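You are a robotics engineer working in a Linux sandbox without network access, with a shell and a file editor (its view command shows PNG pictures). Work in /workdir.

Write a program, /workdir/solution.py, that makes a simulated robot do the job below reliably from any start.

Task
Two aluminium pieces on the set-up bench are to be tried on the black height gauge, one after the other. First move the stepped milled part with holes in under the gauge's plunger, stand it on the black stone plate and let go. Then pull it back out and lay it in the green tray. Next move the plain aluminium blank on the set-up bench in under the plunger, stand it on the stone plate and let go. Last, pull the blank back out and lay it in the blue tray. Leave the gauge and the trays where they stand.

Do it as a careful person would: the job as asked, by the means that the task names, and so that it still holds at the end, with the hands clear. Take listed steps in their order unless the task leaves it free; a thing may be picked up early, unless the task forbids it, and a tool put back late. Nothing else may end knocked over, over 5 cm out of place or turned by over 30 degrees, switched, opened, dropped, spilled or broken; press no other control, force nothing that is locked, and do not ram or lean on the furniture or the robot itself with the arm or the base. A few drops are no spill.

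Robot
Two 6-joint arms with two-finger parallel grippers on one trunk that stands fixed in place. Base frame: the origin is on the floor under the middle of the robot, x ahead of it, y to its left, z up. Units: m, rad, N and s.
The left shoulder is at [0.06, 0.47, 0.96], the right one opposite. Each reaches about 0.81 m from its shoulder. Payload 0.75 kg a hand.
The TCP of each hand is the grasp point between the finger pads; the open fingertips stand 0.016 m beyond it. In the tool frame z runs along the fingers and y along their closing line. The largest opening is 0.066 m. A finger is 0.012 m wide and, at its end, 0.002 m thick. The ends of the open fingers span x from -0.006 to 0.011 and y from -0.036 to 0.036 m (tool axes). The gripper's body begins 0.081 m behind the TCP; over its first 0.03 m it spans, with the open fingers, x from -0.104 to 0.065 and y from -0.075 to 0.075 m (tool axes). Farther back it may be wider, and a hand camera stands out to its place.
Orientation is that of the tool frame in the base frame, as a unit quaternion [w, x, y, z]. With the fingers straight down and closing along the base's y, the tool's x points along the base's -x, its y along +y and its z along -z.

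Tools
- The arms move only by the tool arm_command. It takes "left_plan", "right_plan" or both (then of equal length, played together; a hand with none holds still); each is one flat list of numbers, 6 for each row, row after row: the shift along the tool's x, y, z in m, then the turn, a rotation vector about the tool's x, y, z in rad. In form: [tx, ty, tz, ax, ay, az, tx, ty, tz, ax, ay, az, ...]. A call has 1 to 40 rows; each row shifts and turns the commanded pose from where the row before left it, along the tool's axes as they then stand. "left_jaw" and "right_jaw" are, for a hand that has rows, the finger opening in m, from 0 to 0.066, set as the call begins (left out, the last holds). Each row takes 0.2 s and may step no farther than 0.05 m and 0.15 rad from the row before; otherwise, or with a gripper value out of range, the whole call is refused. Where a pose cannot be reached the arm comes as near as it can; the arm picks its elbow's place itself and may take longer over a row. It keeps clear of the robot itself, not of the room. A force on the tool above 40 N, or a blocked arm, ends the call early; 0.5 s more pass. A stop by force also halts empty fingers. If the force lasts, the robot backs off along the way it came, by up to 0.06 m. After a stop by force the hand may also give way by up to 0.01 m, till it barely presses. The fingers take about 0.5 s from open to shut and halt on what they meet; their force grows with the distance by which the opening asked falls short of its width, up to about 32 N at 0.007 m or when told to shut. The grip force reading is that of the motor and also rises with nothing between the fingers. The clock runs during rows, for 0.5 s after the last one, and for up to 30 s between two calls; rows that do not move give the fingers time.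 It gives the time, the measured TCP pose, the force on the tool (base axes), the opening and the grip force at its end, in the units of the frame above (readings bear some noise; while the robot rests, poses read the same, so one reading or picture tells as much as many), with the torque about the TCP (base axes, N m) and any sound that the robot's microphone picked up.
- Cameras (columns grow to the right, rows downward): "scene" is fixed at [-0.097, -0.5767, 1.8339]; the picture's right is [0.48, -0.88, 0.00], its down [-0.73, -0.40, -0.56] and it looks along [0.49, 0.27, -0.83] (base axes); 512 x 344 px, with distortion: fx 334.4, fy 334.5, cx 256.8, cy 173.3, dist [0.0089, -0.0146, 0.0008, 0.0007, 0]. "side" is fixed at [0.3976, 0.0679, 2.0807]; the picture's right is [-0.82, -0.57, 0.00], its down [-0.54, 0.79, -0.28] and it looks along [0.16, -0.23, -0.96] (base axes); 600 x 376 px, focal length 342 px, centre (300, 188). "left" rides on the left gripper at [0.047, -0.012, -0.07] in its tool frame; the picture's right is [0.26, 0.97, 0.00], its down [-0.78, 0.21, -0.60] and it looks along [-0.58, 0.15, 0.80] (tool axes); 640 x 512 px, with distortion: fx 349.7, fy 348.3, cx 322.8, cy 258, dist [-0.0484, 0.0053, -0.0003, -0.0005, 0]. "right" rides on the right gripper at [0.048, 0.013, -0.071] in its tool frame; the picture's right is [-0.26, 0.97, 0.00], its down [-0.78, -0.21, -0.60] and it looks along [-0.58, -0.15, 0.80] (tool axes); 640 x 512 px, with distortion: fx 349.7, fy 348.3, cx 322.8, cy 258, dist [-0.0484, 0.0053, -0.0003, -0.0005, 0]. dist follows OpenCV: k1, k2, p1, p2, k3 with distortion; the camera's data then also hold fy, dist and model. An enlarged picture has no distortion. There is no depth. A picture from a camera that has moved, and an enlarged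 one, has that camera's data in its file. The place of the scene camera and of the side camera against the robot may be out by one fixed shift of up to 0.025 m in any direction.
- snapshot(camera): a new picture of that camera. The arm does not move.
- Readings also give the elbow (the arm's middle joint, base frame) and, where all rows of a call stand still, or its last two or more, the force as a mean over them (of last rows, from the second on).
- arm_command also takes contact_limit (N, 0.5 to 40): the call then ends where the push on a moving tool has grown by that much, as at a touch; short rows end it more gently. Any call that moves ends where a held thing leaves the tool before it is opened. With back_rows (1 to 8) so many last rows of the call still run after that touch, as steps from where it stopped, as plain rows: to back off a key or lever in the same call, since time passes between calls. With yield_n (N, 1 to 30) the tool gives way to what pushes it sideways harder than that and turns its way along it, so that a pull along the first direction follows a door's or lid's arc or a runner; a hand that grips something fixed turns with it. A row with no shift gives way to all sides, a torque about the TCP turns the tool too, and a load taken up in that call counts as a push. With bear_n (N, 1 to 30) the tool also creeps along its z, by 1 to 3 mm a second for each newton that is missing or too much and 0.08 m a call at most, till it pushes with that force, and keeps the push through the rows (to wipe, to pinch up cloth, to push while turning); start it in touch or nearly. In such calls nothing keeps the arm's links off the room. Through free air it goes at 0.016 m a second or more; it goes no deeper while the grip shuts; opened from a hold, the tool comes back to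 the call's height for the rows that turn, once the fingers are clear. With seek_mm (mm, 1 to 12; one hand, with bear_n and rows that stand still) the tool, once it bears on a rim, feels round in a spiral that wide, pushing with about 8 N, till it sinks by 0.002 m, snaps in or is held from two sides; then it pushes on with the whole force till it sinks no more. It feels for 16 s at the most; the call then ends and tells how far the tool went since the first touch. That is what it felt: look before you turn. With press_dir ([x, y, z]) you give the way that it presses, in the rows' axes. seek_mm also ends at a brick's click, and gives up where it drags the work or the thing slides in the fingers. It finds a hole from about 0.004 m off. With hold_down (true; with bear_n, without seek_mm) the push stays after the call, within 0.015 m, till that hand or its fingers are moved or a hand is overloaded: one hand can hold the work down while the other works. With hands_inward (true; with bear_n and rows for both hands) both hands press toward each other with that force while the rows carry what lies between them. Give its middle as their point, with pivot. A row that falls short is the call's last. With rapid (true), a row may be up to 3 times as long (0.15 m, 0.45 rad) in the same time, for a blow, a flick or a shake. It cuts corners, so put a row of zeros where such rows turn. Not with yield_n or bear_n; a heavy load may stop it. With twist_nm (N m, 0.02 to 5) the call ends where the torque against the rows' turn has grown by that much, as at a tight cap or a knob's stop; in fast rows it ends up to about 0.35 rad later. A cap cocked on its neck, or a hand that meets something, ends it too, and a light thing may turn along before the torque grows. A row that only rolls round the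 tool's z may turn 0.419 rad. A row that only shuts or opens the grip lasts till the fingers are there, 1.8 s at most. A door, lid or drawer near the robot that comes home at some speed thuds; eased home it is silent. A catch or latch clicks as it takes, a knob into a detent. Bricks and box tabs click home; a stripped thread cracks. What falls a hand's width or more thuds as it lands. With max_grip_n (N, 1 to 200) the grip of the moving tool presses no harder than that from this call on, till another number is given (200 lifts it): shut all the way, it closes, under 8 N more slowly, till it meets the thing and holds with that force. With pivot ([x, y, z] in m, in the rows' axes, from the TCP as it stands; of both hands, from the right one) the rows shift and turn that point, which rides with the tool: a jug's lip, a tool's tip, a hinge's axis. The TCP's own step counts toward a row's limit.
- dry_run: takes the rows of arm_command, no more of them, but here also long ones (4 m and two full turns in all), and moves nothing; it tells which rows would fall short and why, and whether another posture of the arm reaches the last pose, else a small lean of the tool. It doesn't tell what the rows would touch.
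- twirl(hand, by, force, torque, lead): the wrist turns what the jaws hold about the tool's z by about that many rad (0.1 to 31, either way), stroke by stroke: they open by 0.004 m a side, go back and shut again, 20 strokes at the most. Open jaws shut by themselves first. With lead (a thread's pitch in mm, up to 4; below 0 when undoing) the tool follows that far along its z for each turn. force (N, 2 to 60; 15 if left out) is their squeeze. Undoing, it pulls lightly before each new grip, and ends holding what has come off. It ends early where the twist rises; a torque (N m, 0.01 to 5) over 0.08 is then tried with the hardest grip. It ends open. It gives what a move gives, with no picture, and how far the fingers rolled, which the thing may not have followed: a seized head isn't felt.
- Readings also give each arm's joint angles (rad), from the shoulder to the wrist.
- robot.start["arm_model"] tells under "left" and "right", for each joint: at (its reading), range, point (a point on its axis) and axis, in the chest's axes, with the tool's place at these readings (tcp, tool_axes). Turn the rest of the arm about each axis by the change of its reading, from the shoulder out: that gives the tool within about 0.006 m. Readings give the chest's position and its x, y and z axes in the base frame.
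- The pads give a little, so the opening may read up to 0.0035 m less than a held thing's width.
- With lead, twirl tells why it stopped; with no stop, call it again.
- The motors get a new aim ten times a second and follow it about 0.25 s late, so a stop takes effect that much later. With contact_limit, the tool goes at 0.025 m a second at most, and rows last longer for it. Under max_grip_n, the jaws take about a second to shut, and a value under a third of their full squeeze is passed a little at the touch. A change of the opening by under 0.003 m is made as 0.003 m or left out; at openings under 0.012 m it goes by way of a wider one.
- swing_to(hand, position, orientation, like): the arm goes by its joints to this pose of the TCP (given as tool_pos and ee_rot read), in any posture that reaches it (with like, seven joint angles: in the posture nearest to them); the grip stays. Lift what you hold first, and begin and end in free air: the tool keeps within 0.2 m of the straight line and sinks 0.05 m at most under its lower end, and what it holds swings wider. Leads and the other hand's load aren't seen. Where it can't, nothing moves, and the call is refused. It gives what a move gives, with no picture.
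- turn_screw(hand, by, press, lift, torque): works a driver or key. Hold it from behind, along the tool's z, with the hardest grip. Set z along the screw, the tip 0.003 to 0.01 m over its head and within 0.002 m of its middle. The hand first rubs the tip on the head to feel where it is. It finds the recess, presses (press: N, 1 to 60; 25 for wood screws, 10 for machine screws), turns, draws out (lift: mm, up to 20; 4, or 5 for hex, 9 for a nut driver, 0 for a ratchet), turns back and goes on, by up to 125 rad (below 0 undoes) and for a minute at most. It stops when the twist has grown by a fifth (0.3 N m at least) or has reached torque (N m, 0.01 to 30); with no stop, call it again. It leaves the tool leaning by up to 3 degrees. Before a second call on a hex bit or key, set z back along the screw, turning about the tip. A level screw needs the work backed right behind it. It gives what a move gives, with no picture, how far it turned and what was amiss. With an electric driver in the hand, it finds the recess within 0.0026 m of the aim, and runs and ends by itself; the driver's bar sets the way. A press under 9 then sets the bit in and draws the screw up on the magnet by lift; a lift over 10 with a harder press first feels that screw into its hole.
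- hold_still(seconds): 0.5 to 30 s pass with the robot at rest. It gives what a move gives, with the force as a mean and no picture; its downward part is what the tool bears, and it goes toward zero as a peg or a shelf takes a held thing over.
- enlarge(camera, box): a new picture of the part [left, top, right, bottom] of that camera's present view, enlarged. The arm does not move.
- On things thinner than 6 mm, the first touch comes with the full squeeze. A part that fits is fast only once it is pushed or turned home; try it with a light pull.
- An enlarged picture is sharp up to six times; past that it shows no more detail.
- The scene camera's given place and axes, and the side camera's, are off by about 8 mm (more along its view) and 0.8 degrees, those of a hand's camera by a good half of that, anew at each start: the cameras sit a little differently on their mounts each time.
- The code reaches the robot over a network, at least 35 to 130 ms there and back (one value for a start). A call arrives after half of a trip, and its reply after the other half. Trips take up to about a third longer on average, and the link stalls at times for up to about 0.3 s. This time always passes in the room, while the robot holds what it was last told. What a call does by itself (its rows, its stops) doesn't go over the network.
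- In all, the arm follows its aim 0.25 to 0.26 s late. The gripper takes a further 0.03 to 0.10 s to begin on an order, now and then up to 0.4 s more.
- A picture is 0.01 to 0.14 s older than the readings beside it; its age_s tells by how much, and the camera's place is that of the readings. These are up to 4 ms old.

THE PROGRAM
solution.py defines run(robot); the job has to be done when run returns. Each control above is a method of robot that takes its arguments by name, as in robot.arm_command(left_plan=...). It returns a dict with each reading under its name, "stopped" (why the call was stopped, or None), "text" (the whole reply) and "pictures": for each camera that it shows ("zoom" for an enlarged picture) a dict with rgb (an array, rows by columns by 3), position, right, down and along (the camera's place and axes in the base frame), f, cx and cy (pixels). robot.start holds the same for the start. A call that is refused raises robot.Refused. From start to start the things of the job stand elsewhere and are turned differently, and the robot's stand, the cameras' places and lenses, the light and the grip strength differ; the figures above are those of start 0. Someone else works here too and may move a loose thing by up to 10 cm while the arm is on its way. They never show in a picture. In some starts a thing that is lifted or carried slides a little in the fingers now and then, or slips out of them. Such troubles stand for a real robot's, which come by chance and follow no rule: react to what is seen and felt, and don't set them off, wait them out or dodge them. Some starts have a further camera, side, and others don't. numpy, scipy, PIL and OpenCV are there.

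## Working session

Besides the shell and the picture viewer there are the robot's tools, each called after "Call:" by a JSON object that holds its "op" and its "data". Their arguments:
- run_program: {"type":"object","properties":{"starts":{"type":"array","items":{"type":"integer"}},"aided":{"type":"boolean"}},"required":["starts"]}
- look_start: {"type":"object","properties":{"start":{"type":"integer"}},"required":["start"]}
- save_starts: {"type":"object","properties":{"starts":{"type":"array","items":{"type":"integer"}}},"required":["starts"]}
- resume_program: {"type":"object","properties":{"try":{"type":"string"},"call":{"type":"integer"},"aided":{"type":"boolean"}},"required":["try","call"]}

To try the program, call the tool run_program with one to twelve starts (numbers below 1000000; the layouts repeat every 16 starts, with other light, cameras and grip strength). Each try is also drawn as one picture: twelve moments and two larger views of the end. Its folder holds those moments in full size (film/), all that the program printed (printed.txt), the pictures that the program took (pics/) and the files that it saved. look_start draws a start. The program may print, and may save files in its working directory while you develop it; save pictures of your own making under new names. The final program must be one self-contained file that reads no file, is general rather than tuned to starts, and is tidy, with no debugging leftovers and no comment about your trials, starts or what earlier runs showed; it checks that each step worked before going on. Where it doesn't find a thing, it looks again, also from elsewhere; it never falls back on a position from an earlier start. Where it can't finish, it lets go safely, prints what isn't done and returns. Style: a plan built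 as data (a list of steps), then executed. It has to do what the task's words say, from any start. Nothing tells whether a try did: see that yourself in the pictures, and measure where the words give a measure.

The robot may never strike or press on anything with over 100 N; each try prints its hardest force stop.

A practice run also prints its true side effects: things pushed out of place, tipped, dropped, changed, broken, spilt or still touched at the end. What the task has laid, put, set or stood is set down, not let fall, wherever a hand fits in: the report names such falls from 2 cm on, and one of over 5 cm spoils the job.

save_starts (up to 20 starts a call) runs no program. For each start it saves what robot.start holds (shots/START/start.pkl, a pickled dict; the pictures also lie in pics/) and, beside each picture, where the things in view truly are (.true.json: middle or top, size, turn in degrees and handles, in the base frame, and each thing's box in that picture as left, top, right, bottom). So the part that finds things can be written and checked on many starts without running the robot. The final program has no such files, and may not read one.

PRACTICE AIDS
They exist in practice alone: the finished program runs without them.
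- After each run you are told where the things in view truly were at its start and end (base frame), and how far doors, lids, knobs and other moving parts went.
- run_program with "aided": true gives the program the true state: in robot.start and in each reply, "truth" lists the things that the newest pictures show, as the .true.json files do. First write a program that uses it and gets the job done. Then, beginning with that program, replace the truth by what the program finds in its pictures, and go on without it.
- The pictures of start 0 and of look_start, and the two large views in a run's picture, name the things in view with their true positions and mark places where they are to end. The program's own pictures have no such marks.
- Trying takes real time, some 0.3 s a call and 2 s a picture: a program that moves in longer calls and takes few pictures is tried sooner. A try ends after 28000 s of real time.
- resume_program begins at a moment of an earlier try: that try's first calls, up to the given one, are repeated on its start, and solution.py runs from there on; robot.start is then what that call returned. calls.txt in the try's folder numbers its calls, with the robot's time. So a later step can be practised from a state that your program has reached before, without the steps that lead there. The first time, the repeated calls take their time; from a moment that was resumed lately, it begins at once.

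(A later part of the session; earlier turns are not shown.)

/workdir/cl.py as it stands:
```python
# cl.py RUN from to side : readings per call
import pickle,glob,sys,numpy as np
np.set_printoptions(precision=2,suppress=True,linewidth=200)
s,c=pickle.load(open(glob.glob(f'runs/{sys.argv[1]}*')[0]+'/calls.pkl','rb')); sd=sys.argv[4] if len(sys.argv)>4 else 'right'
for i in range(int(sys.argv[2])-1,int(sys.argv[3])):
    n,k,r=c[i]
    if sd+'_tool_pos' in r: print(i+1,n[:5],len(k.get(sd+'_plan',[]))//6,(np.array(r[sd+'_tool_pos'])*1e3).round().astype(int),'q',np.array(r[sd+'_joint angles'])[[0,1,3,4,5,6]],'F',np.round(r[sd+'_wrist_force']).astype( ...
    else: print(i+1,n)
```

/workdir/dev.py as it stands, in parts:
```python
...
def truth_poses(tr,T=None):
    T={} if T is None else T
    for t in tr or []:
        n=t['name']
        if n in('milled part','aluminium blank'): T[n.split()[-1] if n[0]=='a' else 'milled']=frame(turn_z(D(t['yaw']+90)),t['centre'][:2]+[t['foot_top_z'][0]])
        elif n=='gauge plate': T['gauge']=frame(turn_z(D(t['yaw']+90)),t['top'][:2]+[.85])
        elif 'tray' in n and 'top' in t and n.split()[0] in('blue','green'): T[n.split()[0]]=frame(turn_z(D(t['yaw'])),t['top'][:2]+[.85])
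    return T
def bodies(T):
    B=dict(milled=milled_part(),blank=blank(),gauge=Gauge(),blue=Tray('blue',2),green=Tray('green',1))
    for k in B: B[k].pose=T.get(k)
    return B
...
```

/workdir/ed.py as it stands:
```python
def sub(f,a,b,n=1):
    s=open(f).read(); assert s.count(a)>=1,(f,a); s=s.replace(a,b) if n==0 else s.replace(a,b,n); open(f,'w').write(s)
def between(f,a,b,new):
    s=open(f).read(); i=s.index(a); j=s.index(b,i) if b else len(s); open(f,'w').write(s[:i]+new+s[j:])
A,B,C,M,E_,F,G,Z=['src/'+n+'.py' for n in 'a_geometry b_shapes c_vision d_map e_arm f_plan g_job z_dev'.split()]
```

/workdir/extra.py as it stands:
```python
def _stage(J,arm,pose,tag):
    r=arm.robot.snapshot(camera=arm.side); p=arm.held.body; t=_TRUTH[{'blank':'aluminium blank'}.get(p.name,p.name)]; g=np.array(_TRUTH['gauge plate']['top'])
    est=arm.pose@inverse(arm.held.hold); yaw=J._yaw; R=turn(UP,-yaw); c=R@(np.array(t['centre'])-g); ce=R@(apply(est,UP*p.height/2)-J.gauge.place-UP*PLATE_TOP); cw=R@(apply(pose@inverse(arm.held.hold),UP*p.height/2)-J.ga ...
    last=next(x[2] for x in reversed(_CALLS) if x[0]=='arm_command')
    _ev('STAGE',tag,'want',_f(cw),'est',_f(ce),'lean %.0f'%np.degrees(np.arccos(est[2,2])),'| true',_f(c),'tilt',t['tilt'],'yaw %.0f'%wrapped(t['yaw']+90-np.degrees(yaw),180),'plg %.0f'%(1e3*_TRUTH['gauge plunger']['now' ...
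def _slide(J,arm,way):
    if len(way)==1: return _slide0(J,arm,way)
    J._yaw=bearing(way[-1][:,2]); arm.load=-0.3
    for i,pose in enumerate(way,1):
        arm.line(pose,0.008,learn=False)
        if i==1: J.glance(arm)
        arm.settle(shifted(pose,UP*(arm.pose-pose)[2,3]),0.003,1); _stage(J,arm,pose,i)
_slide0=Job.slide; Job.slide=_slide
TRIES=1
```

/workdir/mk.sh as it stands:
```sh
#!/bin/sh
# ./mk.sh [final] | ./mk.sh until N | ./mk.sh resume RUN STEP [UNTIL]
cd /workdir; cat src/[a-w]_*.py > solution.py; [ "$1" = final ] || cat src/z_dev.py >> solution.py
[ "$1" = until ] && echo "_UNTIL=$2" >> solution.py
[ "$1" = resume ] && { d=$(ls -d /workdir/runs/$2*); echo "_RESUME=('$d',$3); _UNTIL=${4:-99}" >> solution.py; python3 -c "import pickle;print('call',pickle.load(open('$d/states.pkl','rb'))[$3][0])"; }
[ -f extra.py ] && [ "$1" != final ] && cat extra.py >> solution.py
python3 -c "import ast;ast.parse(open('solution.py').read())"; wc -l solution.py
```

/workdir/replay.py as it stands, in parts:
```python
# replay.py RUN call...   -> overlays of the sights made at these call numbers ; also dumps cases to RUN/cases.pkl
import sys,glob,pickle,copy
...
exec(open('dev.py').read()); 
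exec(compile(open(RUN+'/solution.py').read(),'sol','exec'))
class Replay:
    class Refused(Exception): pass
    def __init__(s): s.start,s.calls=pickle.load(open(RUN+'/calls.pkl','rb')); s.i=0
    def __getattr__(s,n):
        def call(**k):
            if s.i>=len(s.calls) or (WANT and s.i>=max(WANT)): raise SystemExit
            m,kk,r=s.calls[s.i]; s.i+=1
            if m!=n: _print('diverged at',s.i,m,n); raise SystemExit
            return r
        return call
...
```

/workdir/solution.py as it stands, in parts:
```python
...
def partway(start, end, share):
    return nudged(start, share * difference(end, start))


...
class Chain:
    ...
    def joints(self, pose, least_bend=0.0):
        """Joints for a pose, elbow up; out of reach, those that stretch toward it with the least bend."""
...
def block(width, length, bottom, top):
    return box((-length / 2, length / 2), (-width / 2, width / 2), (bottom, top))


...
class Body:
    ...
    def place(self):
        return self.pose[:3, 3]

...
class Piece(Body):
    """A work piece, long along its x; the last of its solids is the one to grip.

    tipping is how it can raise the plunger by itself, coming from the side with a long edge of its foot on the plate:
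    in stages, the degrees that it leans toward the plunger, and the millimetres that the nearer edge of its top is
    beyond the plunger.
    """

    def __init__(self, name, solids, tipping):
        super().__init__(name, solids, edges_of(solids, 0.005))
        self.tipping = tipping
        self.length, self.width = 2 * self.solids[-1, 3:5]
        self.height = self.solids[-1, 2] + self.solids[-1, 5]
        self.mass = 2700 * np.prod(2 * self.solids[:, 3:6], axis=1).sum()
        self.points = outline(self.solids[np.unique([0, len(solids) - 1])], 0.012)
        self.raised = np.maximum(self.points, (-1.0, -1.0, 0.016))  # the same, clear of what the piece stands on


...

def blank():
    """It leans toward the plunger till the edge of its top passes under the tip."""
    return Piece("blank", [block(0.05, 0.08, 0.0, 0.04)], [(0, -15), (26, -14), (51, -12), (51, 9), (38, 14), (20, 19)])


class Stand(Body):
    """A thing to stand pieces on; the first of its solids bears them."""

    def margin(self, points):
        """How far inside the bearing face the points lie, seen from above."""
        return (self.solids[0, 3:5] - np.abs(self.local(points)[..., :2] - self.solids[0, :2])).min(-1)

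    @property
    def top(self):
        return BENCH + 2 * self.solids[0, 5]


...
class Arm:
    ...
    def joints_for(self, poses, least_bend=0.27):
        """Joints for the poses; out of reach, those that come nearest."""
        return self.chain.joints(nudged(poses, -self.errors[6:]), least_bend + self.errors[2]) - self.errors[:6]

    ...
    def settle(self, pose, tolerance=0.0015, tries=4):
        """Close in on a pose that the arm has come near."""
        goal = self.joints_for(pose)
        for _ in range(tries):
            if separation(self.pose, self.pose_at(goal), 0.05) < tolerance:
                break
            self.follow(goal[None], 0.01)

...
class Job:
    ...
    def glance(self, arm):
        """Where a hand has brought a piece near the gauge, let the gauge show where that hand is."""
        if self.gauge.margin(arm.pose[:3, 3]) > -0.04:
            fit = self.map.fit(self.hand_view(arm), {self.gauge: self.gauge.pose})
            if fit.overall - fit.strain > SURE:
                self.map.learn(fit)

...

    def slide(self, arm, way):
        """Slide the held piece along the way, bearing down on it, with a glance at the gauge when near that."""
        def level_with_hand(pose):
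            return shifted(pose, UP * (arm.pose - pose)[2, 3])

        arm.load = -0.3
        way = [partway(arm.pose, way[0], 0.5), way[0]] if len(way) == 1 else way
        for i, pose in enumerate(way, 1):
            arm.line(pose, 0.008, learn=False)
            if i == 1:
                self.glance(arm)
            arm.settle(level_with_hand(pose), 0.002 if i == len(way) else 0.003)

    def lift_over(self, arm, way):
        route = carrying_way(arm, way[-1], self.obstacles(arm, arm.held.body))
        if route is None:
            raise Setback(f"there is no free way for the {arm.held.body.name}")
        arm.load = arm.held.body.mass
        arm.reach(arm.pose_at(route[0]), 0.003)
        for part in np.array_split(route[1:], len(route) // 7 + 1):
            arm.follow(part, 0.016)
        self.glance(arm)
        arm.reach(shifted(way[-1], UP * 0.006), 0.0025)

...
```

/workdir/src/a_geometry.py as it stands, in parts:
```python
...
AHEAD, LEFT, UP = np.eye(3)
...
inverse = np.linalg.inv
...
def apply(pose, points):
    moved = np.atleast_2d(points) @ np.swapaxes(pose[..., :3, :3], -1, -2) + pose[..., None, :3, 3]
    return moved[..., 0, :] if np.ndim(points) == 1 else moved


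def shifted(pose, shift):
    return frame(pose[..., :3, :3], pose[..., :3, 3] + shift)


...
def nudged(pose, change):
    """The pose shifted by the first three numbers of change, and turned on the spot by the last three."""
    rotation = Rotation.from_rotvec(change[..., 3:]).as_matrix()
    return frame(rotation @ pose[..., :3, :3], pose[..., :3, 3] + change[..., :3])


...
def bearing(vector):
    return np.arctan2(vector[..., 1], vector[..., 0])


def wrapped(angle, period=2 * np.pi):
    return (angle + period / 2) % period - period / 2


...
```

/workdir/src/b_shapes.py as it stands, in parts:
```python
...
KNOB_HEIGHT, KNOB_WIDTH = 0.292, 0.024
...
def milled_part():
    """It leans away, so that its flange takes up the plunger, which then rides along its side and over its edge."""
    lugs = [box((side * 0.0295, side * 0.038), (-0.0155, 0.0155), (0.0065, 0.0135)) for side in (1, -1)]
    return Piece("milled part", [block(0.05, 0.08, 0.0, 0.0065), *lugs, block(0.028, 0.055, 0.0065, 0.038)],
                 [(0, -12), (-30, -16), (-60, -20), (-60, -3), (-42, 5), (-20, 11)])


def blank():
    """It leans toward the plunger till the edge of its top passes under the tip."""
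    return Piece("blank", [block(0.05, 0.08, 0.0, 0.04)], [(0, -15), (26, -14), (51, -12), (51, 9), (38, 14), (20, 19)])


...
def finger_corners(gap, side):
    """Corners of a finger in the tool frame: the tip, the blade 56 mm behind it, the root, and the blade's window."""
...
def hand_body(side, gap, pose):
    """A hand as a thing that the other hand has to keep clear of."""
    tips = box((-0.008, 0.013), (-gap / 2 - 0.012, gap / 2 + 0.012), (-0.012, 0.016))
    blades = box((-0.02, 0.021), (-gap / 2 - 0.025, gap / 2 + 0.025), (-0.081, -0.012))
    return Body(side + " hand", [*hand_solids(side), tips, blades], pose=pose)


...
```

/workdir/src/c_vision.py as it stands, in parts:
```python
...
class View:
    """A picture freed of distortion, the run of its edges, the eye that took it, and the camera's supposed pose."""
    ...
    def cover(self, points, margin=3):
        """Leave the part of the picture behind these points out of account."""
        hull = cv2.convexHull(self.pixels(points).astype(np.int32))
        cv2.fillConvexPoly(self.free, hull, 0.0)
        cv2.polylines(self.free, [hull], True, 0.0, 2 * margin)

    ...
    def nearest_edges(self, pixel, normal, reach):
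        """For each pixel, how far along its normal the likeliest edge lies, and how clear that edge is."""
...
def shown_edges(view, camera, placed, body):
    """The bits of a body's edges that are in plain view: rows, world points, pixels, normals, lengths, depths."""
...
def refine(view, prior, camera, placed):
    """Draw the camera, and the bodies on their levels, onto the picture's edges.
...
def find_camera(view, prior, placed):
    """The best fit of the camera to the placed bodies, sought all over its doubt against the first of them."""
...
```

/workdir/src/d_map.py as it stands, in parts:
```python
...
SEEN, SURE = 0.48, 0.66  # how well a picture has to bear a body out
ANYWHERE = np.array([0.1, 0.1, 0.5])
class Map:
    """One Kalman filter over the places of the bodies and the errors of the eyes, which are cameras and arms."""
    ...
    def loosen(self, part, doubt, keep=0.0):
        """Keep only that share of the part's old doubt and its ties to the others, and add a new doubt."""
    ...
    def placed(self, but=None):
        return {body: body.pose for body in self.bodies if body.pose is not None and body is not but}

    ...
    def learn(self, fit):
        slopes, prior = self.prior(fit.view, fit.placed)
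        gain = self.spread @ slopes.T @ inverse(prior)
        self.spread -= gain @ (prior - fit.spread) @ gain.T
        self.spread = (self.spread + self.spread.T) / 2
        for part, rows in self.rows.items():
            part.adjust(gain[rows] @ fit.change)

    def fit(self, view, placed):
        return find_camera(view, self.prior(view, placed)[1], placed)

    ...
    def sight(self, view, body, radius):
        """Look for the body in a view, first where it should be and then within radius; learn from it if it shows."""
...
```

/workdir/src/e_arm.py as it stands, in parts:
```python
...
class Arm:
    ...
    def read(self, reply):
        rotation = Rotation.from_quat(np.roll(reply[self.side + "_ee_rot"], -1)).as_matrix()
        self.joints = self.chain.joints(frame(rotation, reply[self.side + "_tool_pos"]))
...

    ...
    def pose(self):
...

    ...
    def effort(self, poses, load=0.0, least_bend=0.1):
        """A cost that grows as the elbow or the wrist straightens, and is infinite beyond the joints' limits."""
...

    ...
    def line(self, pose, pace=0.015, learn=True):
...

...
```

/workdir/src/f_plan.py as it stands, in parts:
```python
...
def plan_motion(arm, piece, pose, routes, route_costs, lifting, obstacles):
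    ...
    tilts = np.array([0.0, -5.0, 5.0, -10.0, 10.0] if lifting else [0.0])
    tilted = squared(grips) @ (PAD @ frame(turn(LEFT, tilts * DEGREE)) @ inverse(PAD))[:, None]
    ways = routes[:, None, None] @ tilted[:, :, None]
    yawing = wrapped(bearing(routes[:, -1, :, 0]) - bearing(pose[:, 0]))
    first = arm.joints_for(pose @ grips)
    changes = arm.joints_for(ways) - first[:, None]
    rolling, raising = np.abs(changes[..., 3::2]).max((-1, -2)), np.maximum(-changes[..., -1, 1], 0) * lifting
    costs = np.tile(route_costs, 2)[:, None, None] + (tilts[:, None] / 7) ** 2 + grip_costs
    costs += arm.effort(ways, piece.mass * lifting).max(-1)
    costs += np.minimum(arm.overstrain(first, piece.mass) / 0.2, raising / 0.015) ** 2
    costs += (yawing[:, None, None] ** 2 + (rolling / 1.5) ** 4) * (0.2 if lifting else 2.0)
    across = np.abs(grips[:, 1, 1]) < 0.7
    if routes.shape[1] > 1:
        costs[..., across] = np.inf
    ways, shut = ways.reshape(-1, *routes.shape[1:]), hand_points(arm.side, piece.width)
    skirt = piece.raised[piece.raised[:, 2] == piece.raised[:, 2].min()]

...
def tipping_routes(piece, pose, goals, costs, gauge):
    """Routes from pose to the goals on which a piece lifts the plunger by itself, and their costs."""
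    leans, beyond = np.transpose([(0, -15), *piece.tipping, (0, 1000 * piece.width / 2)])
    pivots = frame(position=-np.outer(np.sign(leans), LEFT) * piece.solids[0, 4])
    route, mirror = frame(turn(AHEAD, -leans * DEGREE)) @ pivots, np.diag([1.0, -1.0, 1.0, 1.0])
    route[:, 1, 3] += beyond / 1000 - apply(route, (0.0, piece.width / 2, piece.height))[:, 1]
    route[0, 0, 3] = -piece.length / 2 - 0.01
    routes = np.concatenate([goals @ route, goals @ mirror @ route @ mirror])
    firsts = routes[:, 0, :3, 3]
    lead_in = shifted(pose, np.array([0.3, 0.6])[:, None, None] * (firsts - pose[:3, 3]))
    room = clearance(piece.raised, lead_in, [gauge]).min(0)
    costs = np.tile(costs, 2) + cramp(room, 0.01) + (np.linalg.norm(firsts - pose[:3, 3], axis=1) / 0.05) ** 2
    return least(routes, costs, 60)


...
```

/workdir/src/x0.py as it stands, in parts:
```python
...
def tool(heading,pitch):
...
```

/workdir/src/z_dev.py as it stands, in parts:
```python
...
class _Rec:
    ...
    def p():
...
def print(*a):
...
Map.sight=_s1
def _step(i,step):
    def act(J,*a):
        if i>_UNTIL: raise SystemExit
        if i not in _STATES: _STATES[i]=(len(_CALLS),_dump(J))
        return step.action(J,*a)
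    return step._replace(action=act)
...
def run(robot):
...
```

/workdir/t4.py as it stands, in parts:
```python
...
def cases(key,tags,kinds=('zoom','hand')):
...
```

```bash
cd /workdir && python3 - <<'E'
exec(open('ed.py').read())
sub(B,"[(0, -15), (26, -14), (51, -12), (51, 9), (38, 14), (20, 19)]","[(0, -15, 0), (26, -14, 0), (51, -12, 0), (51, 6, 0), (51, 8, 12), (34, 13, 10), (15, 21, 7)]")
sub(B,"[(0, -12), (-30, -16), (-60, -20), (-60, -3), (-42, 5), (-20, 11)]","[(0, -12, 0), (-30, -16, 0), (-60, -20, 0), (-60, -3, 0), (-42, 5, 0), (-20, 11, 0)]")
sub(F,"leans, beyond = np.transpose([(0, -15), *piece.tipping, (0, 1000 * piece.width / 2)])","leans, beyond, lifts = np.transpose([(0, -15, 0), *piece.tipping, (0, 1000 * piece.width / 2, 0)])")
sub(F,"    route[0, 0, 3] =","    route[:, 2, 3] += lifts / 1000\n    route[0, 0, 3] =")
sub('extra.py',"        arm.line(pose,0.008,learn=False)","        p=arm.held.body; air=apply(pose@inverse(arm.held.hold),p.points)[:,2].min()>J.gauge.top+.003; arm.load=p.mass if air else -0.1\n        arm.line(pose,0.008,learn=False)")
sub('extra.py',"shifted(pose,UP*(arm.pose-pose)[2,3])","pose if air else shifted(pose,UP*(arm.pose-pose)[2,3])")
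E
./mk.sh resume 024_start33 7 7
```

```text
call 159
1724 solution.py
```

Call:
{"op": "resume_program", "data": {"try": "024_start33", "call": 159, "aided": true}}

```text
start 33: the program ran to its end; ended at 539 s after 42 calls; force stops 3, the hardest at 40 N; side effects: none; picture: runs/026_start33/film.png
truly, at the start (base frame, m): milled part middle [0.61, -0.343, 0.873], turned -180.0 degrees; gauge plate top [0.62, -0.068, 0.89], turned -90.0 degrees; green parts tray top [0.604, 0.265, 0.854], turned 84.0 degrees; aluminium blank middle [0.547, -0.514, 0.87], turned 38.0 degrees; blue blank tray top [0.64, -0.293, 0.854], turned -90.0 degrees; gauge plunger middle [0.62, -0.068, 1.081], slid to -0.0 (shut 0.0, open 0.07); height gauge middle [0.62, -0.033, 0.995], turned -90.0 degrees; blue blank tray middle [0.64, -0.293, 0.861], turned -90.0 degrees; green parts tray middle [0.604, 0.265, 0.861], turned 84.0 degrees
truly, at the end (base frame, m): milled part middle [0.602, 0.266, 0.873], turned -157.0 degrees; gauge plate top [0.62, -0.068, 0.89], turned -90.0 degrees; green parts tray top [0.604, 0.265, 0.854], turned 84.0 degrees; aluminium blank middle [0.624, -0.108, 0.91], turned 99.0 degrees; blue blank tray top [0.64, -0.293, 0.854], turned -90.0 degrees; green parts tray middle [0.604, 0.265, 0.861], turned 84.0 degrees; blue blank tray middle [0.64, -0.293, 0.861], turned -90.0 degrees; start button middle [-0.025, -0.698, 1.105], slid to -0.0 (shut 0.0, open 0.004)
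truly, parts that move: gauge plunger slides from 0 (shut) to 70 (open) mm: -0 at the start, -0 to 17.2 on the way, -0 at the end; gauge data button slides from 0 (shut) to 2 (open) mm: -0 at the start, -0 to -0 on the way, -0 at the end; bench vise right jaw slides from 0 (shut) to 6 (open) mm: 0 at the start, 0 to 0 on the way, 0 at the end; bench vise left jaw slides from 0 (shut) to 6 (open) mm: 0 at the start, 0 to 0 on the way, 0 at the end; start button slides from 0 (shut) to 4 (open) mm: -0 at the start, -0 to -0 on the way, -0 at the end
Setback: the right arm was held up: stopped in row 9 (right hand): the force on the tool passed its limit at 40 N (the readings are from after the stop); the commanded pose is now the measured one
Not done: move the blank in under the plunger and let go; pull the blank back out; lay the blank in the blue tray
```

```bash
cd /workdir && python3 ev.py 026 | sed 's/ | \[[0-9]*\]STAGE/\nSTAGE/g' | cut -c1-400
```

```text
== 026_start33 layout 1 201 calls 539.2 s
  [170]b Wr c18 d38/38 h0 b22 ga(-6,-1;10)
STAGE 1 want -55,-39,21 est -54,-36,21 lean 0 | true -54,-37,20 tilt 0 yaw 0 plg -0 gap 497 F 12,12,-6 G 620,-68
STAGE 2 want -5,-39,21 est -6,-36,20 lean 0 | true -6,-36,20 tilt 0 yaw 1 plg -0 gap 497 F -13,-6,4 G 620,-68
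STAGE 3 want -5,-44,30 est -6,-41,28 lean 26 | true -6,-41,29 tilt 25 yaw 1 plg -0 gap 497 F -15,-10,3 G 620,-68
STAGE 4 want -5,-42,32 est -6,-39,31 lean 51 | true -6,-37,32 tilt 50 yaw 1 plg -0 gap 497 F -17,-12,4 G 620,-68 | [183]settle r 1 err 4,-6,-0 bend 0.62 pitch 1.19 F -1,-4,3
STAGE 5 want -5,-24,32 est -3,-30,31 lean 51 | true -3,-30,32 tilt 51 yaw 0 plg -0 gap 497 F -2,-4,3 G 620,-68
STAGE 6 want -5,-22,44 est -5,-25,40 lean 50 | true -5,-23,41 tilt 50 yaw 1 plg 16 gap 497 F 12,7,-4 G 620,-68 | [188]STOP the force on the tool passed its limit at 40 N (the readings are from  [0.789] | [190]STOP the force on the tool passed its limit at 40 N (the readings are from  [0.791] | [192]STOP the force on the tool passed its limit at 40 N (the readings are from  [0.794] | [201]Not done:
```

```bash
cd /workdir && python3 - <<'E'
exec(open('ed.py').read())
sub(B,"[(0, -15, 0), (26, -14, 0), (51, -12, 0), (51, 6, 0), (51, 8, 12), (34, 13, 10), (15, 21, 7)]","[(0, -15, 0), (26, -14, 0), (50, -12, 0), (50, 5, 0), (50, 9, 12), (50, 22, 8), (48, 23, 0), (25, 27, 0)]")
sub(F,"arm.effort(ways, piece.mass * lifting).max(-1)","arm.effort(ways, piece.mass * (lifting or routes.shape[1] > 1)).max(-1)")
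E
python3 p2.py 0 1 7; ./mk.sh resume 024_start33 7 7
```

```text
0 [41s] Cr c19 d45/45 h-7 b0 (-44,-34;52) m15gaH e.77/.74/1.34 p.58 | Wr c18 d36/36 h0 b16 (-4,-5;50) m11gaH e1.50/.85/1.31 p.48 | Sr c1 d33/33 h0 b11 (-44,-34;52) m13gaH e1.30/1.30/1.53 p.50 | Cr c15 d25/25 h-90 b5 (-48,-47;-57) m2beH e.92/.33/.36 p.40 | 
       | Cr c18 d35/35 h0 b0 (-44,-34;-15) m15gaH e.81/.79/1.30 p.81 | Wr c18 d36/36 h0 b16 (-6,0;0) m10gaH e1.32/.88/1.26 p.51 | Sr c0 d31/31 h0 b5 (-44,-34;-15) m16gaH e1.27/1.27/1.36 p.58 | Cr c0 d40/40 h0 b0 (0,0;-30) m16gaH e1.24/1.19/1.30 p.69
1 [32s] Cr c23 d45/45 h0 b0 (-44,-34;60) m15gaH e.83/.80/1.11 p.62 | Wr c22 d31/31 h0 b16 (-7,-10;55) m10gaH e1.38/.77/1.18 p.42 | Sr c1 d36/36 h0 b16 (-52,38;60) m13gaH e1.11/1.11/1.15 p.44 | Cl c2 d35/35 h-90 b0 (0,0;-66) m14gr e.83/.80/1.33 p.45 | 
       | Cr c19 d45/45 h0 b0 (-52,-34;15) m17gaH e1.66/1.13/1.17 p.56 | Wr c19 d38/38 h0 b22 (-6,-2;20) m11gaH e1.39/.81/1.10 p.31 | Sr c1 d16/16 h0 b11 (-52,-34;22) m16ga e1.31/1.31/1.59 p.43 | Cr c0 d45/45 h0 b0 (0,0;-15) m17blH e1.19/1.17/1.23 p.47
7 [21s] Cr c32 d35/30 h-90 b5 (-60,-50;-30) m14bl e1.15/.59/.62 p.21 | Wl c20 d38/38 h0 b22 (-6,2;-15) m12gaH e1.31/.80/1.19 p.25 | Sl c1 d21/21 h0 b11 (-44,46;-15) m14gaH e1.34/1.34/1.62 p.45 | Cl c0 d45/45 h0 b0 (0,0;30) m15grH e1.30/1.22/1.24 p.45 | 
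       | Sr c7 d41/41 h15 b0 (17,-226;-17) m14bl e.43/.43/1.16 p.60 | Cr c21 d30/25 h0 b6 (-60,-50;30) m12be e1.36/.66/.68 p.40 | P | Sr c11 d16/16 h0 b33 (-10,-6;30) m18gaH e.97/.33/.33 p.38 | Sl c11 d16/16 h0 b22 (-60,-50;22) m17ga e.27/.27/.66 p1.32 | Cr c6 d25/30 h7 b6 (-44,-0;-15) m12beH e.72/.63/.76 p.37
call 159
1724 solution.py
```

Call:
{"op": "resume_program", "data": {"try": "024_start33", "call": 159, "aided": true}}

```text
start 33: the program ran to its end; ended at 535 s after 46 calls; force stops 0; side effects: none; picture: runs/027_start33/film.png
truly, at the start (base frame, m): milled part middle [0.61, -0.343, 0.873], turned -180.0 degrees; gauge plate top [0.62, -0.068, 0.89], turned -90.0 degrees; green parts tray top [0.604, 0.265, 0.854], turned 84.0 degrees; aluminium blank middle [0.547, -0.514, 0.87], turned 38.0 degrees; blue blank tray top [0.64, -0.293, 0.854], turned -90.0 degrees; gauge plunger middle [0.62, -0.068, 1.081], slid to -0.0 (shut 0.0, open 0.07); height gauge middle [0.62, -0.033, 0.995], turned -90.0 degrees; blue blank tray middle [0.64, -0.293, 0.861], turned -90.0 degrees; green parts tray middle [0.604, 0.265, 0.861], turned 84.0 degrees
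truly, at the end (base frame, m): milled part middle [0.602, 0.266, 0.873], turned -157.0 degrees; gauge plate top [0.62, -0.068, 0.89], turned -90.0 degrees; green parts tray top [0.604, 0.265, 0.854], turned 84.0 degrees; aluminium blank middle [0.613, -0.068, 0.91], turned 106.0 degrees; blue blank tray top [0.64, -0.293, 0.854], turned -90.0 degrees; gauge data button middle [0.62, -0.086, 1.044], slid to -0.0 (shut 0.0, open 0.002); gauge plunger middle [0.62, -0.068, 1.091], slid to 0.01 (shut 0.0, open 0.07); height gauge middle [0.62, -0.033, 0.995], turned -90.0 degrees; blue blank tray middle [0.64, -0.293, 0.861], turned -90.0 degrees; green parts tray middle [0.604, 0.265, 0.861], turned 84.0 degrees; bench vise right jaw middle [0.848, -0.42, 0.995], slid to 0.0 (shut 0.0, open 0.006)
truly, parts that move: gauge plunger slides from 0 (shut) to 70 (open) mm: -0 at the start, -0 to 26.8 on the way, 10 at the end; gauge data button slides from 0 (shut) to 2 (open) mm: -0 at the start, -0 to -0 on the way, -0 at the end; bench vise right jaw slides from 0 (shut) to 6 (open) mm: 0 at the start, 0 to 0 on the way, 0 at the end; bench vise left jaw slides from 0 (shut) to 6 (open) mm: 0 at the start, 0 to 0 on the way, 0 at the end
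```

```bash
cd /workdir && python3 ev.py 027 | sed 's/ | \[[0-9]*\]STAGE/\nSTAGE/g' | cut -c1-300
```

```text
== 027_start33 layout 1 205 calls 534.6 s
  [170]b Wr c19 d33/33 h0 b16 ga(-6,-2;15)
STAGE 1 want -55,-39,20 est -55,-36,21 lean 1 | true -55,-37,20 tilt 1 yaw 1 plg -0 gap 497 F 14,8,-5 G 620,-68
STAGE 2 want -5,-39,20 est -7,-39,20 lean 0 | true -7,-39,20 tilt 0 yaw 0 plg -0 gap 497 F -16,-6,7 G 620,-68 | [178]settle r 1 err -3,5,-0 bend 1.10 pitch 0.67 F -14,-11,3
STAGE 3 want -5,-44,28 est -7,-39,29 lean 24 | true -8,-38,28 tilt 24 yaw 0 plg -0 gap 497 F -17,-7,3 G 620,-68
STAGE 4 want -5,-43,31 est -4,-43,32 lean 50 | true -5,-42,32 tilt 50 yaw 1 plg -0 gap 497 F -20,-9,4 G 620,-68 | [184]settle r 1 err 4,-5,0 bend 0.90 pitch 0.96 F 13,13,-6
STAGE 5 want -5,-26,31 est -3,-31,32 lean 51 | true -4,-30,32 tilt 51 yaw 1 plg -0 gap 497 F 16,9,-6 G 620,-68 | [187]settle r 1 err 2,-4,-3 bend 0.86 pitch 0.99 F -10,-17,-5
STAGE 6 want -5,-22,43 est -5,-26,40 lean 50 | true -6,-25,40 tilt 49 yaw 0 plg 13 gap 497 F -13,-14,-5 G 620,-68
STAGE 7 want -5,-9,39 est -5,-11,36 lean 49 | true -6,-10,36 tilt 49 yaw 0 plg 27 gap 497 F -16,-15,-6 G 620,-68
STAGE 8 want -5,-8,31 est -5,-10,32 lean 49 | true -5,-9,32 tilt 48 yaw 0 plg 24 gap 497 F 8,3,1 G 620,-68
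STAGE 9 want -5,-3,28 est -6,-2,29 lean 25 | true -7,-2,29 tilt 25 yaw 0 plg 21 gap 497 F 21,11,-3 G 620,-68
STAGE 10 want -5,1,20 est -6,2,21 lean 1 | true -7,2,20 tilt 1 yaw 1 plg 10 gap 497 F -15,-12,3 G 620,-68 | OK:move
```

```bash
cd /workdir && rm extra.py && python3 - <<'E'
exec(open('ed.py').read())
between(G,"    def slide(self, arm, way):","    def lift_over",'''    def slide(self, arm, way):
        """Slide the held piece along the way, with an early glance at the gauge. A stretched arm leans on it."""
        piece = arm.held.body
        way = [partway(arm.pose, way[0], 0.5), way[0]] if len(way) == 1 else way
        for i, pose in enumerate(way, 1):
            lifted = apply(pose @ inverse(arm.held.hold), piece.points)[:, 2].min() > piece.place[2] + 0.004
            stretched = min(arm.joints[2], arm.joints_for(pose)[2]) < 0.8
            arm.load = piece.mass if lifted else -0.3 if stretched else -0.1
            arm.line(pose, 0.008, learn=False)
            if i == 1:
                self.glance(arm)
            goal = pose if lifted else shifted(pose, UP * (arm.pose - pose)[2, 3])
            arm.settle(goal, 0.002, 3 if i == len(way) else 1)

''')
sub(B,'''    tipping is how it can raise the plunger by itself, coming from the side with a long edge of its foot on the plate:
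    in stages, the degrees that it leans toward the plunger, and the millimetres that the nearer edge of its top is
    beyond the plunger.''','''    tipping is how it can raise the plunger by itself, coming from the side, tipped on a long edge of its foot. Each
    stage gives the degrees that it leans toward the plunger, the millimetres that the nearer edge of its top is beyond
    the plunger, and the millimetres that it is lifted off the plate.''')
between(B,"def blank():","class Stand",'''def blank():
    """It leans toward the plunger till the edge of its top passes under the tip, and is then lifted against that."""
    return Piece("blank", [block(0.05, 0.08, 0.0, 0.04)], [(0, -15, 0), (26, -15, 0), (50, -13, 0), (50, 5, 0),
                                                           (50, 9, 12), (50, 22, 8), (48, 23, 0), (25, 27, 0)])


''')
E
cat > oldcases.py <<'E'
import sys,glob,pickle
RUN=sys.argv[1]; exec(open('dev.py').read()); exec(compile(open(RUN+'/solution.py').read(),'sol','exec'))
z=open('src/z_dev.py').read(); _CASES=[]; exec(z[z.index('_hv=Job'):z.index('def _step')])
s=open('replay.py').read(); WANT=[]; exec(s[s.index('class Replay'):s.index('IMS=[]')]); _print=lambda *a:0
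try: run(Replay())
except SystemExit: pass
pickle.dump(_CASES,open(RUN+'/cases.pkl','wb')); sys.stdout.write(f'{RUN} {len(_CASES)}\n')
E
ls -d runs/01[2-9]* runs/02[01]* | while read d; do [ -f $d/ev.txt ] && echo $d; done | xargs -P2 -n1 timeout 500 python3 oldcases.py 2>&1 | tail -20
```

```text
  File "<string>", line 1, in <module>
AttributeError: type object 'Job' has no attribute 'hand_view'
Traceback (most recent call last):
  File "/workdir/oldcases.py", line 3, in <module>
    z=open('src/z_dev.py').read(); _CASES=[]; exec(z[z.index('_hv=Job'):z.index('def _step')])
                                              ~~~~^^^^^^^^^^^^^^^^^^^^^^^^^^^^^^^^^^^^^^^^^^^^
  File "<string>", line 1, in <module>
AttributeError: type object 'Job' has no attribute 'hand_view'
Traceback (most recent call last):
  File "/workdir/oldcases.py", line 3, in <module>
    z=open('src/z_dev.py').read(); _CASES=[]; exec(z[z.index('_hv=Job'):z.index('def _step')])
                                              ~~~~^^^^^^^^^^^^^^^^^^^^^^^^^^^^^^^^^^^^^^^^^^^^
  File "<string>", line 1, in <module>
AttributeError: type object 'Job' has no attribute 'hand_view'
runs/016_start33 22
runs/016_start32 26
runs/016_start39 54
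runs/021_start33 26
runs/021_start32 28
runs/021_start39 23
```

```bash
cd /workdir && cat > vc.py <<'E'
# offline vision cases: vc.py ref RUN.. (make references) | vc.py test [filter]
exec(open('dev.py').read())
import os,multiprocessing as mp
KEY={'gauge':'gauge','milled part':'milled','blank':'blank','blue tray':'blue','green tray':'green'}
def mkview(c,pose=None):
    v=View(c['pic'],None,c['pose'] if pose is None else pose,.625); tool=c['pose']@inverse(c['mount'])
    keep=v.pose; v.pose=c['pose']
    for s in(1,-1): v.cover(apply(tool,finger_corners(c['gap'],s)))
    if c['held']: v.cover(apply(tool@inverse(c['held'][1]),bodies({})[KEY[c['held'][0]]].points),8)
    v.pose=keep; v.screens={hand_body(n.split()[0],KNOB_WIDTH,p):p for n,p in c['screens']}; return v
def refs(run):
    st,calls=pickle.load(open(run+'/calls.pkl','rb')); cases=pickle.load(open(run+'/cases.pkl','rb')); T=truth_poses(st.get('truth')); out=[]; by={c['call']:c for c in cases}; tilt={}
    for i,(n,k,r) in enumerate(calls,1):
        T=truth_poses(r.get('truth'),dict(T))
        for t in r.get('truth') or []: tilt[t['name']]=t.get('tilt',0)
        if i in by and n=='snapshot':
            c=dict(by[i],pic=r['pictures'][k['camera']],T=T,run=run[5:]); tgt=c.get('body','gauge')
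            if KEY[tgt] not in T or tilt.get({'blank':'aluminium blank'}.get(tgt,tgt),0)>2: continue
            B=bodies(T); placed={B[KEY[n]]:T[KEY[n]] for n in [tgt]+[n for n in c['placed'] if n!=tgt] if KEY[n] in T and not(c['held'] and c['held'][0]==n)}
            shift=T['gauge'][:3,3]-c['placed']['gauge'][:3,3]; starts=[shifted(c['pose'],shift)]
            if 'after' in c: starts.append(shifted(c['after'][0],T[KEY[tgt]][:3,3]-c['after'][1][:3,3]))
            prior=np.diag(np.r_[[.008]*3,[.025]*3,[5e-4,5e-4,5e-3]*len(placed)]**2)
            fs=[find_camera(mkview(c,s),prior,placed) for s in starts]; f=max(fs,key=lambda f:f.overall+f.quality[B[KEY[tgt]]])
            c.update(ref=f.camera,refq=(f.overall,f.quality[B[KEY[tgt]]])); out.append(c)
    pickle.dump(out,open(run+'/refs.pkl','wb')); return run,len(out)
def relerr(c,cam,pose,name):
    # error of the body's middle and yaw as the camera sees them, in world axes
    T=c['T'][KEY[name]]; p=UP*(.07 if name=='gauge' else .02); est=c['ref']@inverse(cam)@pose
    return (apply(est,p)-apply(T,p))*1e3,np.degrees(wrapped(bearing(est[:,0])-bearing(T[:,0]),np.pi))
class Eye:
    def __init__(s,p): s.pose=p
    def slopes(s): return np.eye(6)
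    def adjust(s,ch): s.pose=nudged(s.pose,ch)
def test(c):
    B=bodies({KEY[n]:p for n,p in c['placed'].items()}); M=Map([B[KEY[n]] for n in c['placed']]); v=mkview(c); v.eye=Eye(c['pose']); M.loosen(v.eye,np.zeros(6))
    for b in M.bodies: M.loosen(b,np.zeros(DOF))
    idx=np.r_[:6].tolist()+[6+DOF*i+k for i in range(len(M.bodies)) for k in((0,1,2) if DOF==3 else (0,1,5))]
    if len(c['prior'])==len(M.spread): idx=np.arange(len(M.spread))
    M.spread[np.ix_(idx,idx)]=c['prior']; name=c.get('body','gauge'); b=B[KEY[name]]; t=time.time(); F=[]; l=M.learn; M.learn=lambda f:(F.append(f),l(f))
    if 'body' in c: ok=M.sight(v,b,c['radius'])
    else:
        f=M.fit(v,{b:b.pose}); ok=f.overall-f.strain>SURE
        if ok: M.learn(f)
    e,y=relerr(c,v.eye.pose,b.pose,name); return dict(ok=ok,e=e,y=y,q=F[-1].quality[b] if ok else 0,t=time.time()-t,pre=relerr(c,c['pose'],c['placed'][name],name)[0])
DOF=len(ANYWHERE)
def load(flt=''): return [c for f in sorted(glob.glob('runs/*/refs.pkl')) for c in pickle.load(open(f,'rb')) if any(x in f"{c['run']}:{c['call']}:{c.get('body','glance')}" for x in flt.split(','))]
if __name__=='__main__':
    cv2.setNumThreads(1)
    if sys.argv[1]=='ref': print(mp.Pool(2).map(refs,[d for a in sys.argv[2:] for d in sorted(glob.glob(f'runs/{a}*')) if os.path.exists(d+'/cases.pkl')],1))
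    else:
        C=load(*sys.argv[2:3]); R=mp.Pool(2).map(test,C,4); pickle.dump([(c['run'],c['call'],r) for c,r in zip(C,R)],open('/tmp/last.pkl','wb'))
        for kind in('glance','gauge','tray','milled','blank'):
            S=[(c,r) for c,r in zip(C,R) if kind in c.get('body','glance')]; E=np.array([np.linalg.norm(r['e']) for c,r in S if r['ok']]); Q=[r['q'] for c,r in S if r['ok']]
            if len(E): print(kind,len(S),'fail',len(S)-len(E),'err p50/90/max %.1f %.1f %.1f'%(*np.percentile(E,[50,90]),E.max()),'q p10/50 %.2f %.2f'%tuple(np.percentile(Q,[10,50])),'t%.1f'%np.mean([r['t'] for c,r in S]))
            for c,r in S:
                if (not r['ok'] and kind!='glance') or (r['ok'] or kind=='glance') and np.linalg.norm(r['e'])>(8 if kind=='tray' else 4.5): print('   ',c['run'][:3],c['run'][9:],c['call'],'ok' if r['ok'] else 'FAIL','e',r['e'].round(),'y%.0f q%.2f'%(r['y'],r['q']),'pre',r['pre'].round(),'ref %.2f %.2f'%c['refq'])
E
export OMP_NUM_THREADS=1; time python3 vc.py ref 016 021 022 023 024; time python3 vc.py test
```

```text
[('runs/016_start32', 26), ('runs/016_start33', 22), ('runs/016_start39', 54), ('runs/021_start32', 28), ('runs/021_start33', 26), ('runs/021_start39', 23), ('runs/022_start36', 40), ('runs/022_start38', 45), ('runs/022_start40', 25), ('runs/022_start43', 40), ('runs/023_start33', 10), ('runs/024_start33', 21)]
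glance 57 fail 12 err p50/90/max 0.7 1.6 2.8 q p10/50 0.69 0.76 t0.2
gauge 52 fail 0 err p50/90/max 0.8 3.0 12.6 q p10/50 0.76 0.80 t0.4
    022 38 214 ok e [12. -3.  2.] y1 q0.81 pre [11. -5.  2.] ref 0.90 0.90
    022 40 49 ok e [12. -2.  2.] y0 q0.84 pre [10.  1. -1.] ref 0.91 0.91
tray 18 fail 0 err p50/90/max 1.4 7.8 17.3 q p10/50 0.85 0.97 t0.2
    016 39 115 ok e [12.  9.  8.] y0 q0.96 pre [12. 11. 11.] ref 0.85 0.98
    022 40 171 ok e [7. 9. 9.] y-1 q0.83 pre [8. 9. 8.] ref 0.73 0.88
milled 162 fail 3 err p50/90/max 1.1 1.9 10.7 q p10/50 0.57 0.69 t0.7
    016 32 85 FAIL e [-5.  3. -1.] y-0 q0.00 pre [-5.  3. -1.] ref 0.62 0.52
    016 32 91 FAIL e [-6.  2. -1.] y0 q0.00 pre [-6.  2. -1.] ref 0.62 0.48
    021 32 62 ok e [ 6.  9. -1.] y1 q0.59 pre [ 6.  9. -1.] ref 0.68 0.71
    021 32 107 FAIL e [-2. -0. -0.] y1 q0.00 pre [-2. -0. -0.] ref 0.69 0.53
blank 71 fail 1 err p50/90/max 0.5 1.4 4.6 q p10/50 0.67 0.83 t0.4
    016 39 141 ok e [-4. -2.  2.] y-0 q0.78 pre [ -9. -11.   1.] ref 0.78 0.71
    022 38 154 FAIL e [-92.  -5.  -4.] y6 q0.00 pre [-92.  -5.  -4.] ref 0.69 0.63
real	1m57.179s
user	3m49.067s
sys	0m1.358s

real	1m33.412s
user	3m2.643s
sys	0m1.572s
```

```bash
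cd /workdir && cat > vm.py <<'E'
# per-edge statistics of a body's model over the reference cases
import sys; ARG=sys.argv[1:]; src=open('vc.py').read(); exec(src[:src.index("if __name__")])
from collections import defaultdict
name=ARG[0]; G=defaultdict(list)
for c in load(*ARG[1:2]):
    if c['held'] or KEY[name] not in c['T'] or c['refq'][0]<.62: continue
    T=c['T']; B=bodies(T); b=B[KEY[name]]
    if name!='gauge' and c.get('body')!=name or np.linalg.norm(c['ref'][:3,3]-b.place)>.3: continue
    v=mkview(c,c['ref']); placed={B[KEY[n]]:T[KEY[n]] for n in c['placed'] if KEY[n] in T}
    f=refine(v,np.diag(np.r_[[.001]*3,[.003]*3,[7e-4,7e-4,8e-3]*len(placed)]**2),c['ref'],placed)
    e,pts,px,n,l,d=shown_edges(v,f.camera,f.placed,b)
    if not len(e): continue
    m,cl=v.nearest_edges(px,n,4); pull=np.c_[n*v.focal,-((px-v.centre)*n).sum(1)]/d[:,None]@f.camera[:3,:3].T@f.placed[b][:3,:3]
    for i in range(len(e)):
        ax=np.abs(e[i,3:6]).argmax(); p=e[i,:3].copy(); sg=np.ones(3)
        if name!='gauge': sg[:2]=np.where(p[:2]<0,-1,1)
        else: sg[0]=-1 if p[0]<0 else 1
        p=p*sg; p[ax]=0; g=pull[i]*sg
        if e[i,12]: g=np.r_[np.sign(e[i,12])*v.focal/d[i],0,0]
        G[('xyz'[ax],*(p*1e3).round(1).tolist(),round(abs(e[i,12])*1e3,1), int(e[i,2]>.2) if e[i,12] else 0)].append(np.r_[m[i],cl[i],l[i],g])
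for k,a in sorted(G.items()):
    a=np.array(a); w=a[:,1]*a[:,2]; x=np.zeros(3)
    for _ in range(8):
        ww=w/(1+((a[:,0]-a[:,3:]@x)/1.)**2); x=np.linalg.solve(a[:,3:].T@(a[:,3:]*ww[:,None])+np.eye(3)*1e6,a[:,3:].T@(a[:,0]*ww))
    sc=lambda m:np.average(np.minimum(a[:,1]/.4,1)*np.exp(-(m/2)**2),weights=a[:,2])
    if a[:,2].sum()>300: print(k,'len %.0f'%(a[:,2].sum()/100),'found %.2f -> %.2f'%(sc(a[:,0]),sc(a[:,0]-a[:,3:]@x)),'shift',x*1e3)
E
python3 vm.py "milled part"; python3 vm.py gauge
```

```text
('x', 0.0, 14.0, 6.5, np.float64(0.0), 0) len 60 found 0.49 -> 0.50 shift [ 0.  -0.6 -0.3]
('x', 0.0, 14.0, 38.0, np.float64(0.0), 0) len 129 found 0.76 -> 0.79 shift [ 0.   0.3 -0.5]
('x', 0.0, 15.5, 6.5, np.float64(0.0), 0) len 19 found 0.47 -> 0.49 shift [0.  1.4 0.9]
('x', 0.0, 15.5, 13.5, np.float64(0.0), 0) len 37 found 0.52 -> 0.59 shift [ 0.   1.  -0.2]
('x', 0.0, 25.0, 0.0, np.float64(0.0), 0) len 90 found 0.73 -> 0.73 shift [ 0.  -0.4 -0.2]
('x', 0.0, 25.0, 6.5, np.float64(0.0), 0) len 161 found 0.85 -> 0.85 shift [0.  0.1 0.1]
('y', 27.5, 0.0, 6.5, np.float64(0.0), 0) len 4 found 0.61 -> 0.61 shift [ 0.2  0.  -0.3]
('y', 27.5, 0.0, 38.0, np.float64(0.0), 0) len 88 found 0.89 -> 0.90 shift [-0.3 -0.   0.1]
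('y', 29.5, 0.0, 6.5, np.float64(0.0), 0) len 11 found 0.43 -> 0.43 shift [ 0.2 -0.   0.3]
('y', 29.5, 0.0, 13.5, np.float64(0.0), 0) len 62 found 0.57 -> 0.57 shift [0.2 0.  0. ]
('y', 38.0, 0.0, 6.5, np.float64(0.0), 0) len 51 found 0.72 -> 0.72 shift [-0.3  0.  -0.1]
('y', 38.0, 0.0, 13.5, np.float64(0.0), 0) len 72 found 0.82 -> 0.85 shift [0.6 0.  0.4]
('y', 40.0, 0.0, 0.0, np.float64(0.0), 0) len 78 found 0.73 -> 0.73 shift [ 0.1 -0.   0.1]
('y', 40.0, 0.0, 6.5, np.float64(0.0), 0) len 114 found 0.81 -> 0.84 shift [ 0.3  0.  -0.1]
('z', 27.5, 14.0, 0.0, np.float64(0.0), 0) len 132 found 0.55 -> 0.56 shift [-0.4  0.1  0. ]
('z', 29.5, 15.5, 0.0, np.float64(0.0), 0) len 19 found 0.54 -> 0.56 shift [-0.4  0.4  0. ]
('z', 38.0, 15.5, 0.0, np.float64(0.0), 0) len 31 found 0.46 -> 0.48 shift [ 0.7 -0.3  0. ]
('z', 40.0, 25.0, 0.0, np.float64(0.0), 0) len 28 found 0.38 -> 0.40 shift [0.3 0.3 0. ]
('x', 0.0, -65.0, 0.0, np.float64(0.0), 0) len 82 found 0.65 -> 0.73 shift [ 0.   0.5 -4. ]
('x', 0.0, -65.0, 40.0, np.float64(0.0), 0) len 149 found 0.80 -> 0.84 shift [0.  0.3 0.1]
('x', 0.0, -14.5, 181.0, np.float64(0.0), 0) len 43 found 0.32 -> 0.55 shift [-0.   3.2  0.3]
('x', 0.0, -14.5, 250.5, np.float64(0.0), 0) len 14 found 0.55 -> 0.83 shift [-0.   1.1 -0.7]
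('x', 0.0, 14.5, 181.0, np.float64(0.0), 0) len 30 found 0.31 -> 0.70 shift [-0.  -1.9  1.3]
('x', 0.0, 14.5, 204.0, np.float64(0.0), 0) len 3 found 0.64 -> 0.74 shift [0.  0.1 0.9]
('x', 0.0, 14.5, 250.5, np.float64(0.0), 0) len 5 found 0.30 -> 0.62 shift [ 0.  -3.9 -0.4]
('x', 0.0, 135.0, 40.0, np.float64(0.0), 0) len 106 found 0.86 -> 0.86 shift [-0. -0.  0.]
('y', 18.0, 0.0, 204.0, np.float64(0.0), 0) len 132 found 0.79 -> 0.84 shift [-0.1  0.  -0.5]
('y', 18.0, 0.0, 234.5, np.float64(0.0), 0) len 94 found 0.73 -> 0.75 shift [0.5 0.  0.1]
('y', 29.0, 0.0, 181.0, np.float64(0.0), 0) len 39 found 0.67 -> 0.78 shift [-1.6 -0.   0.2]
('y', 29.0, 0.0, 250.5, np.float64(0.0), 0) len 13 found 0.72 -> 0.72 shift [-0.4  0.   0. ]
('y', 75.0, 0.0, 0.0, np.float64(0.0), 0) len 76 found 0.94 -> 0.98 shift [0.1 0.  1. ]
('y', 75.0, 0.0, 40.0, np.float64(0.0), 0) len 358 found 0.89 -> 0.90 shift [-0.  -0.  -0.2]
('z', 0.0, 0.0, 0.0, np.float64(4.0), 0) len 359 found 0.81 -> 0.84 shift [-0.3  0.   0. ]
('z', 0.0, 0.0, 0.0, np.float64(4.0), 1) len 18 found 0.76 -> 0.76 shift [-0.1  0.   0. ]
('z', 0.0, 0.0, 0.0, np.float64(12.0), 1) len 8 found 0.75 -> 0.76 shift [-0.1  0.   0. ]
('z', 0.0, 106.0, 0.0, np.float64(14.0), 0) len 243 found 0.83 -> 0.84 shift [-0.2  0.   0. ]
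('z', 0.0, 106.0, 0.0, np.float64(14.0), 1) len 135 found 0.40 -> 0.42 shift [-0.4  0.   0. ]
('z', 18.0, 14.5, 0.0, np.float64(0.0), 0) len 7 found 0.72 -> 0.80 shift [ 1.7  0.4 -0. ]
('z', 24.0, 8.0, 0.0, np.float64(2.5), 1) len 20 found 0.90 -> 0.91 shift [-0.2  0.   0. ]
('z', 29.0, -14.5, 0.0, np.float64(0.0), 0) len 165 found 0.66 -> 0.66 shift [-0.1 -0.  -0. ]
('z', 29.0, 14.5, 0.0, np.float64(0.0), 0) len 113 found 0.77 -> 0.78 shift [-0.  -0.1  0. ]
('z', 75.0, -65.0, 0.0, np.float64(0.0), 0) len 54 found 0.88 -> 0.89 shift [-0.3 -0.2  0. ]
('z', 75.0, 135.0, 0.0, np.float64(0.0), 0) len 30 found 0.85 -> 0.86 shift [-0.2 -0.1  0. ]
```

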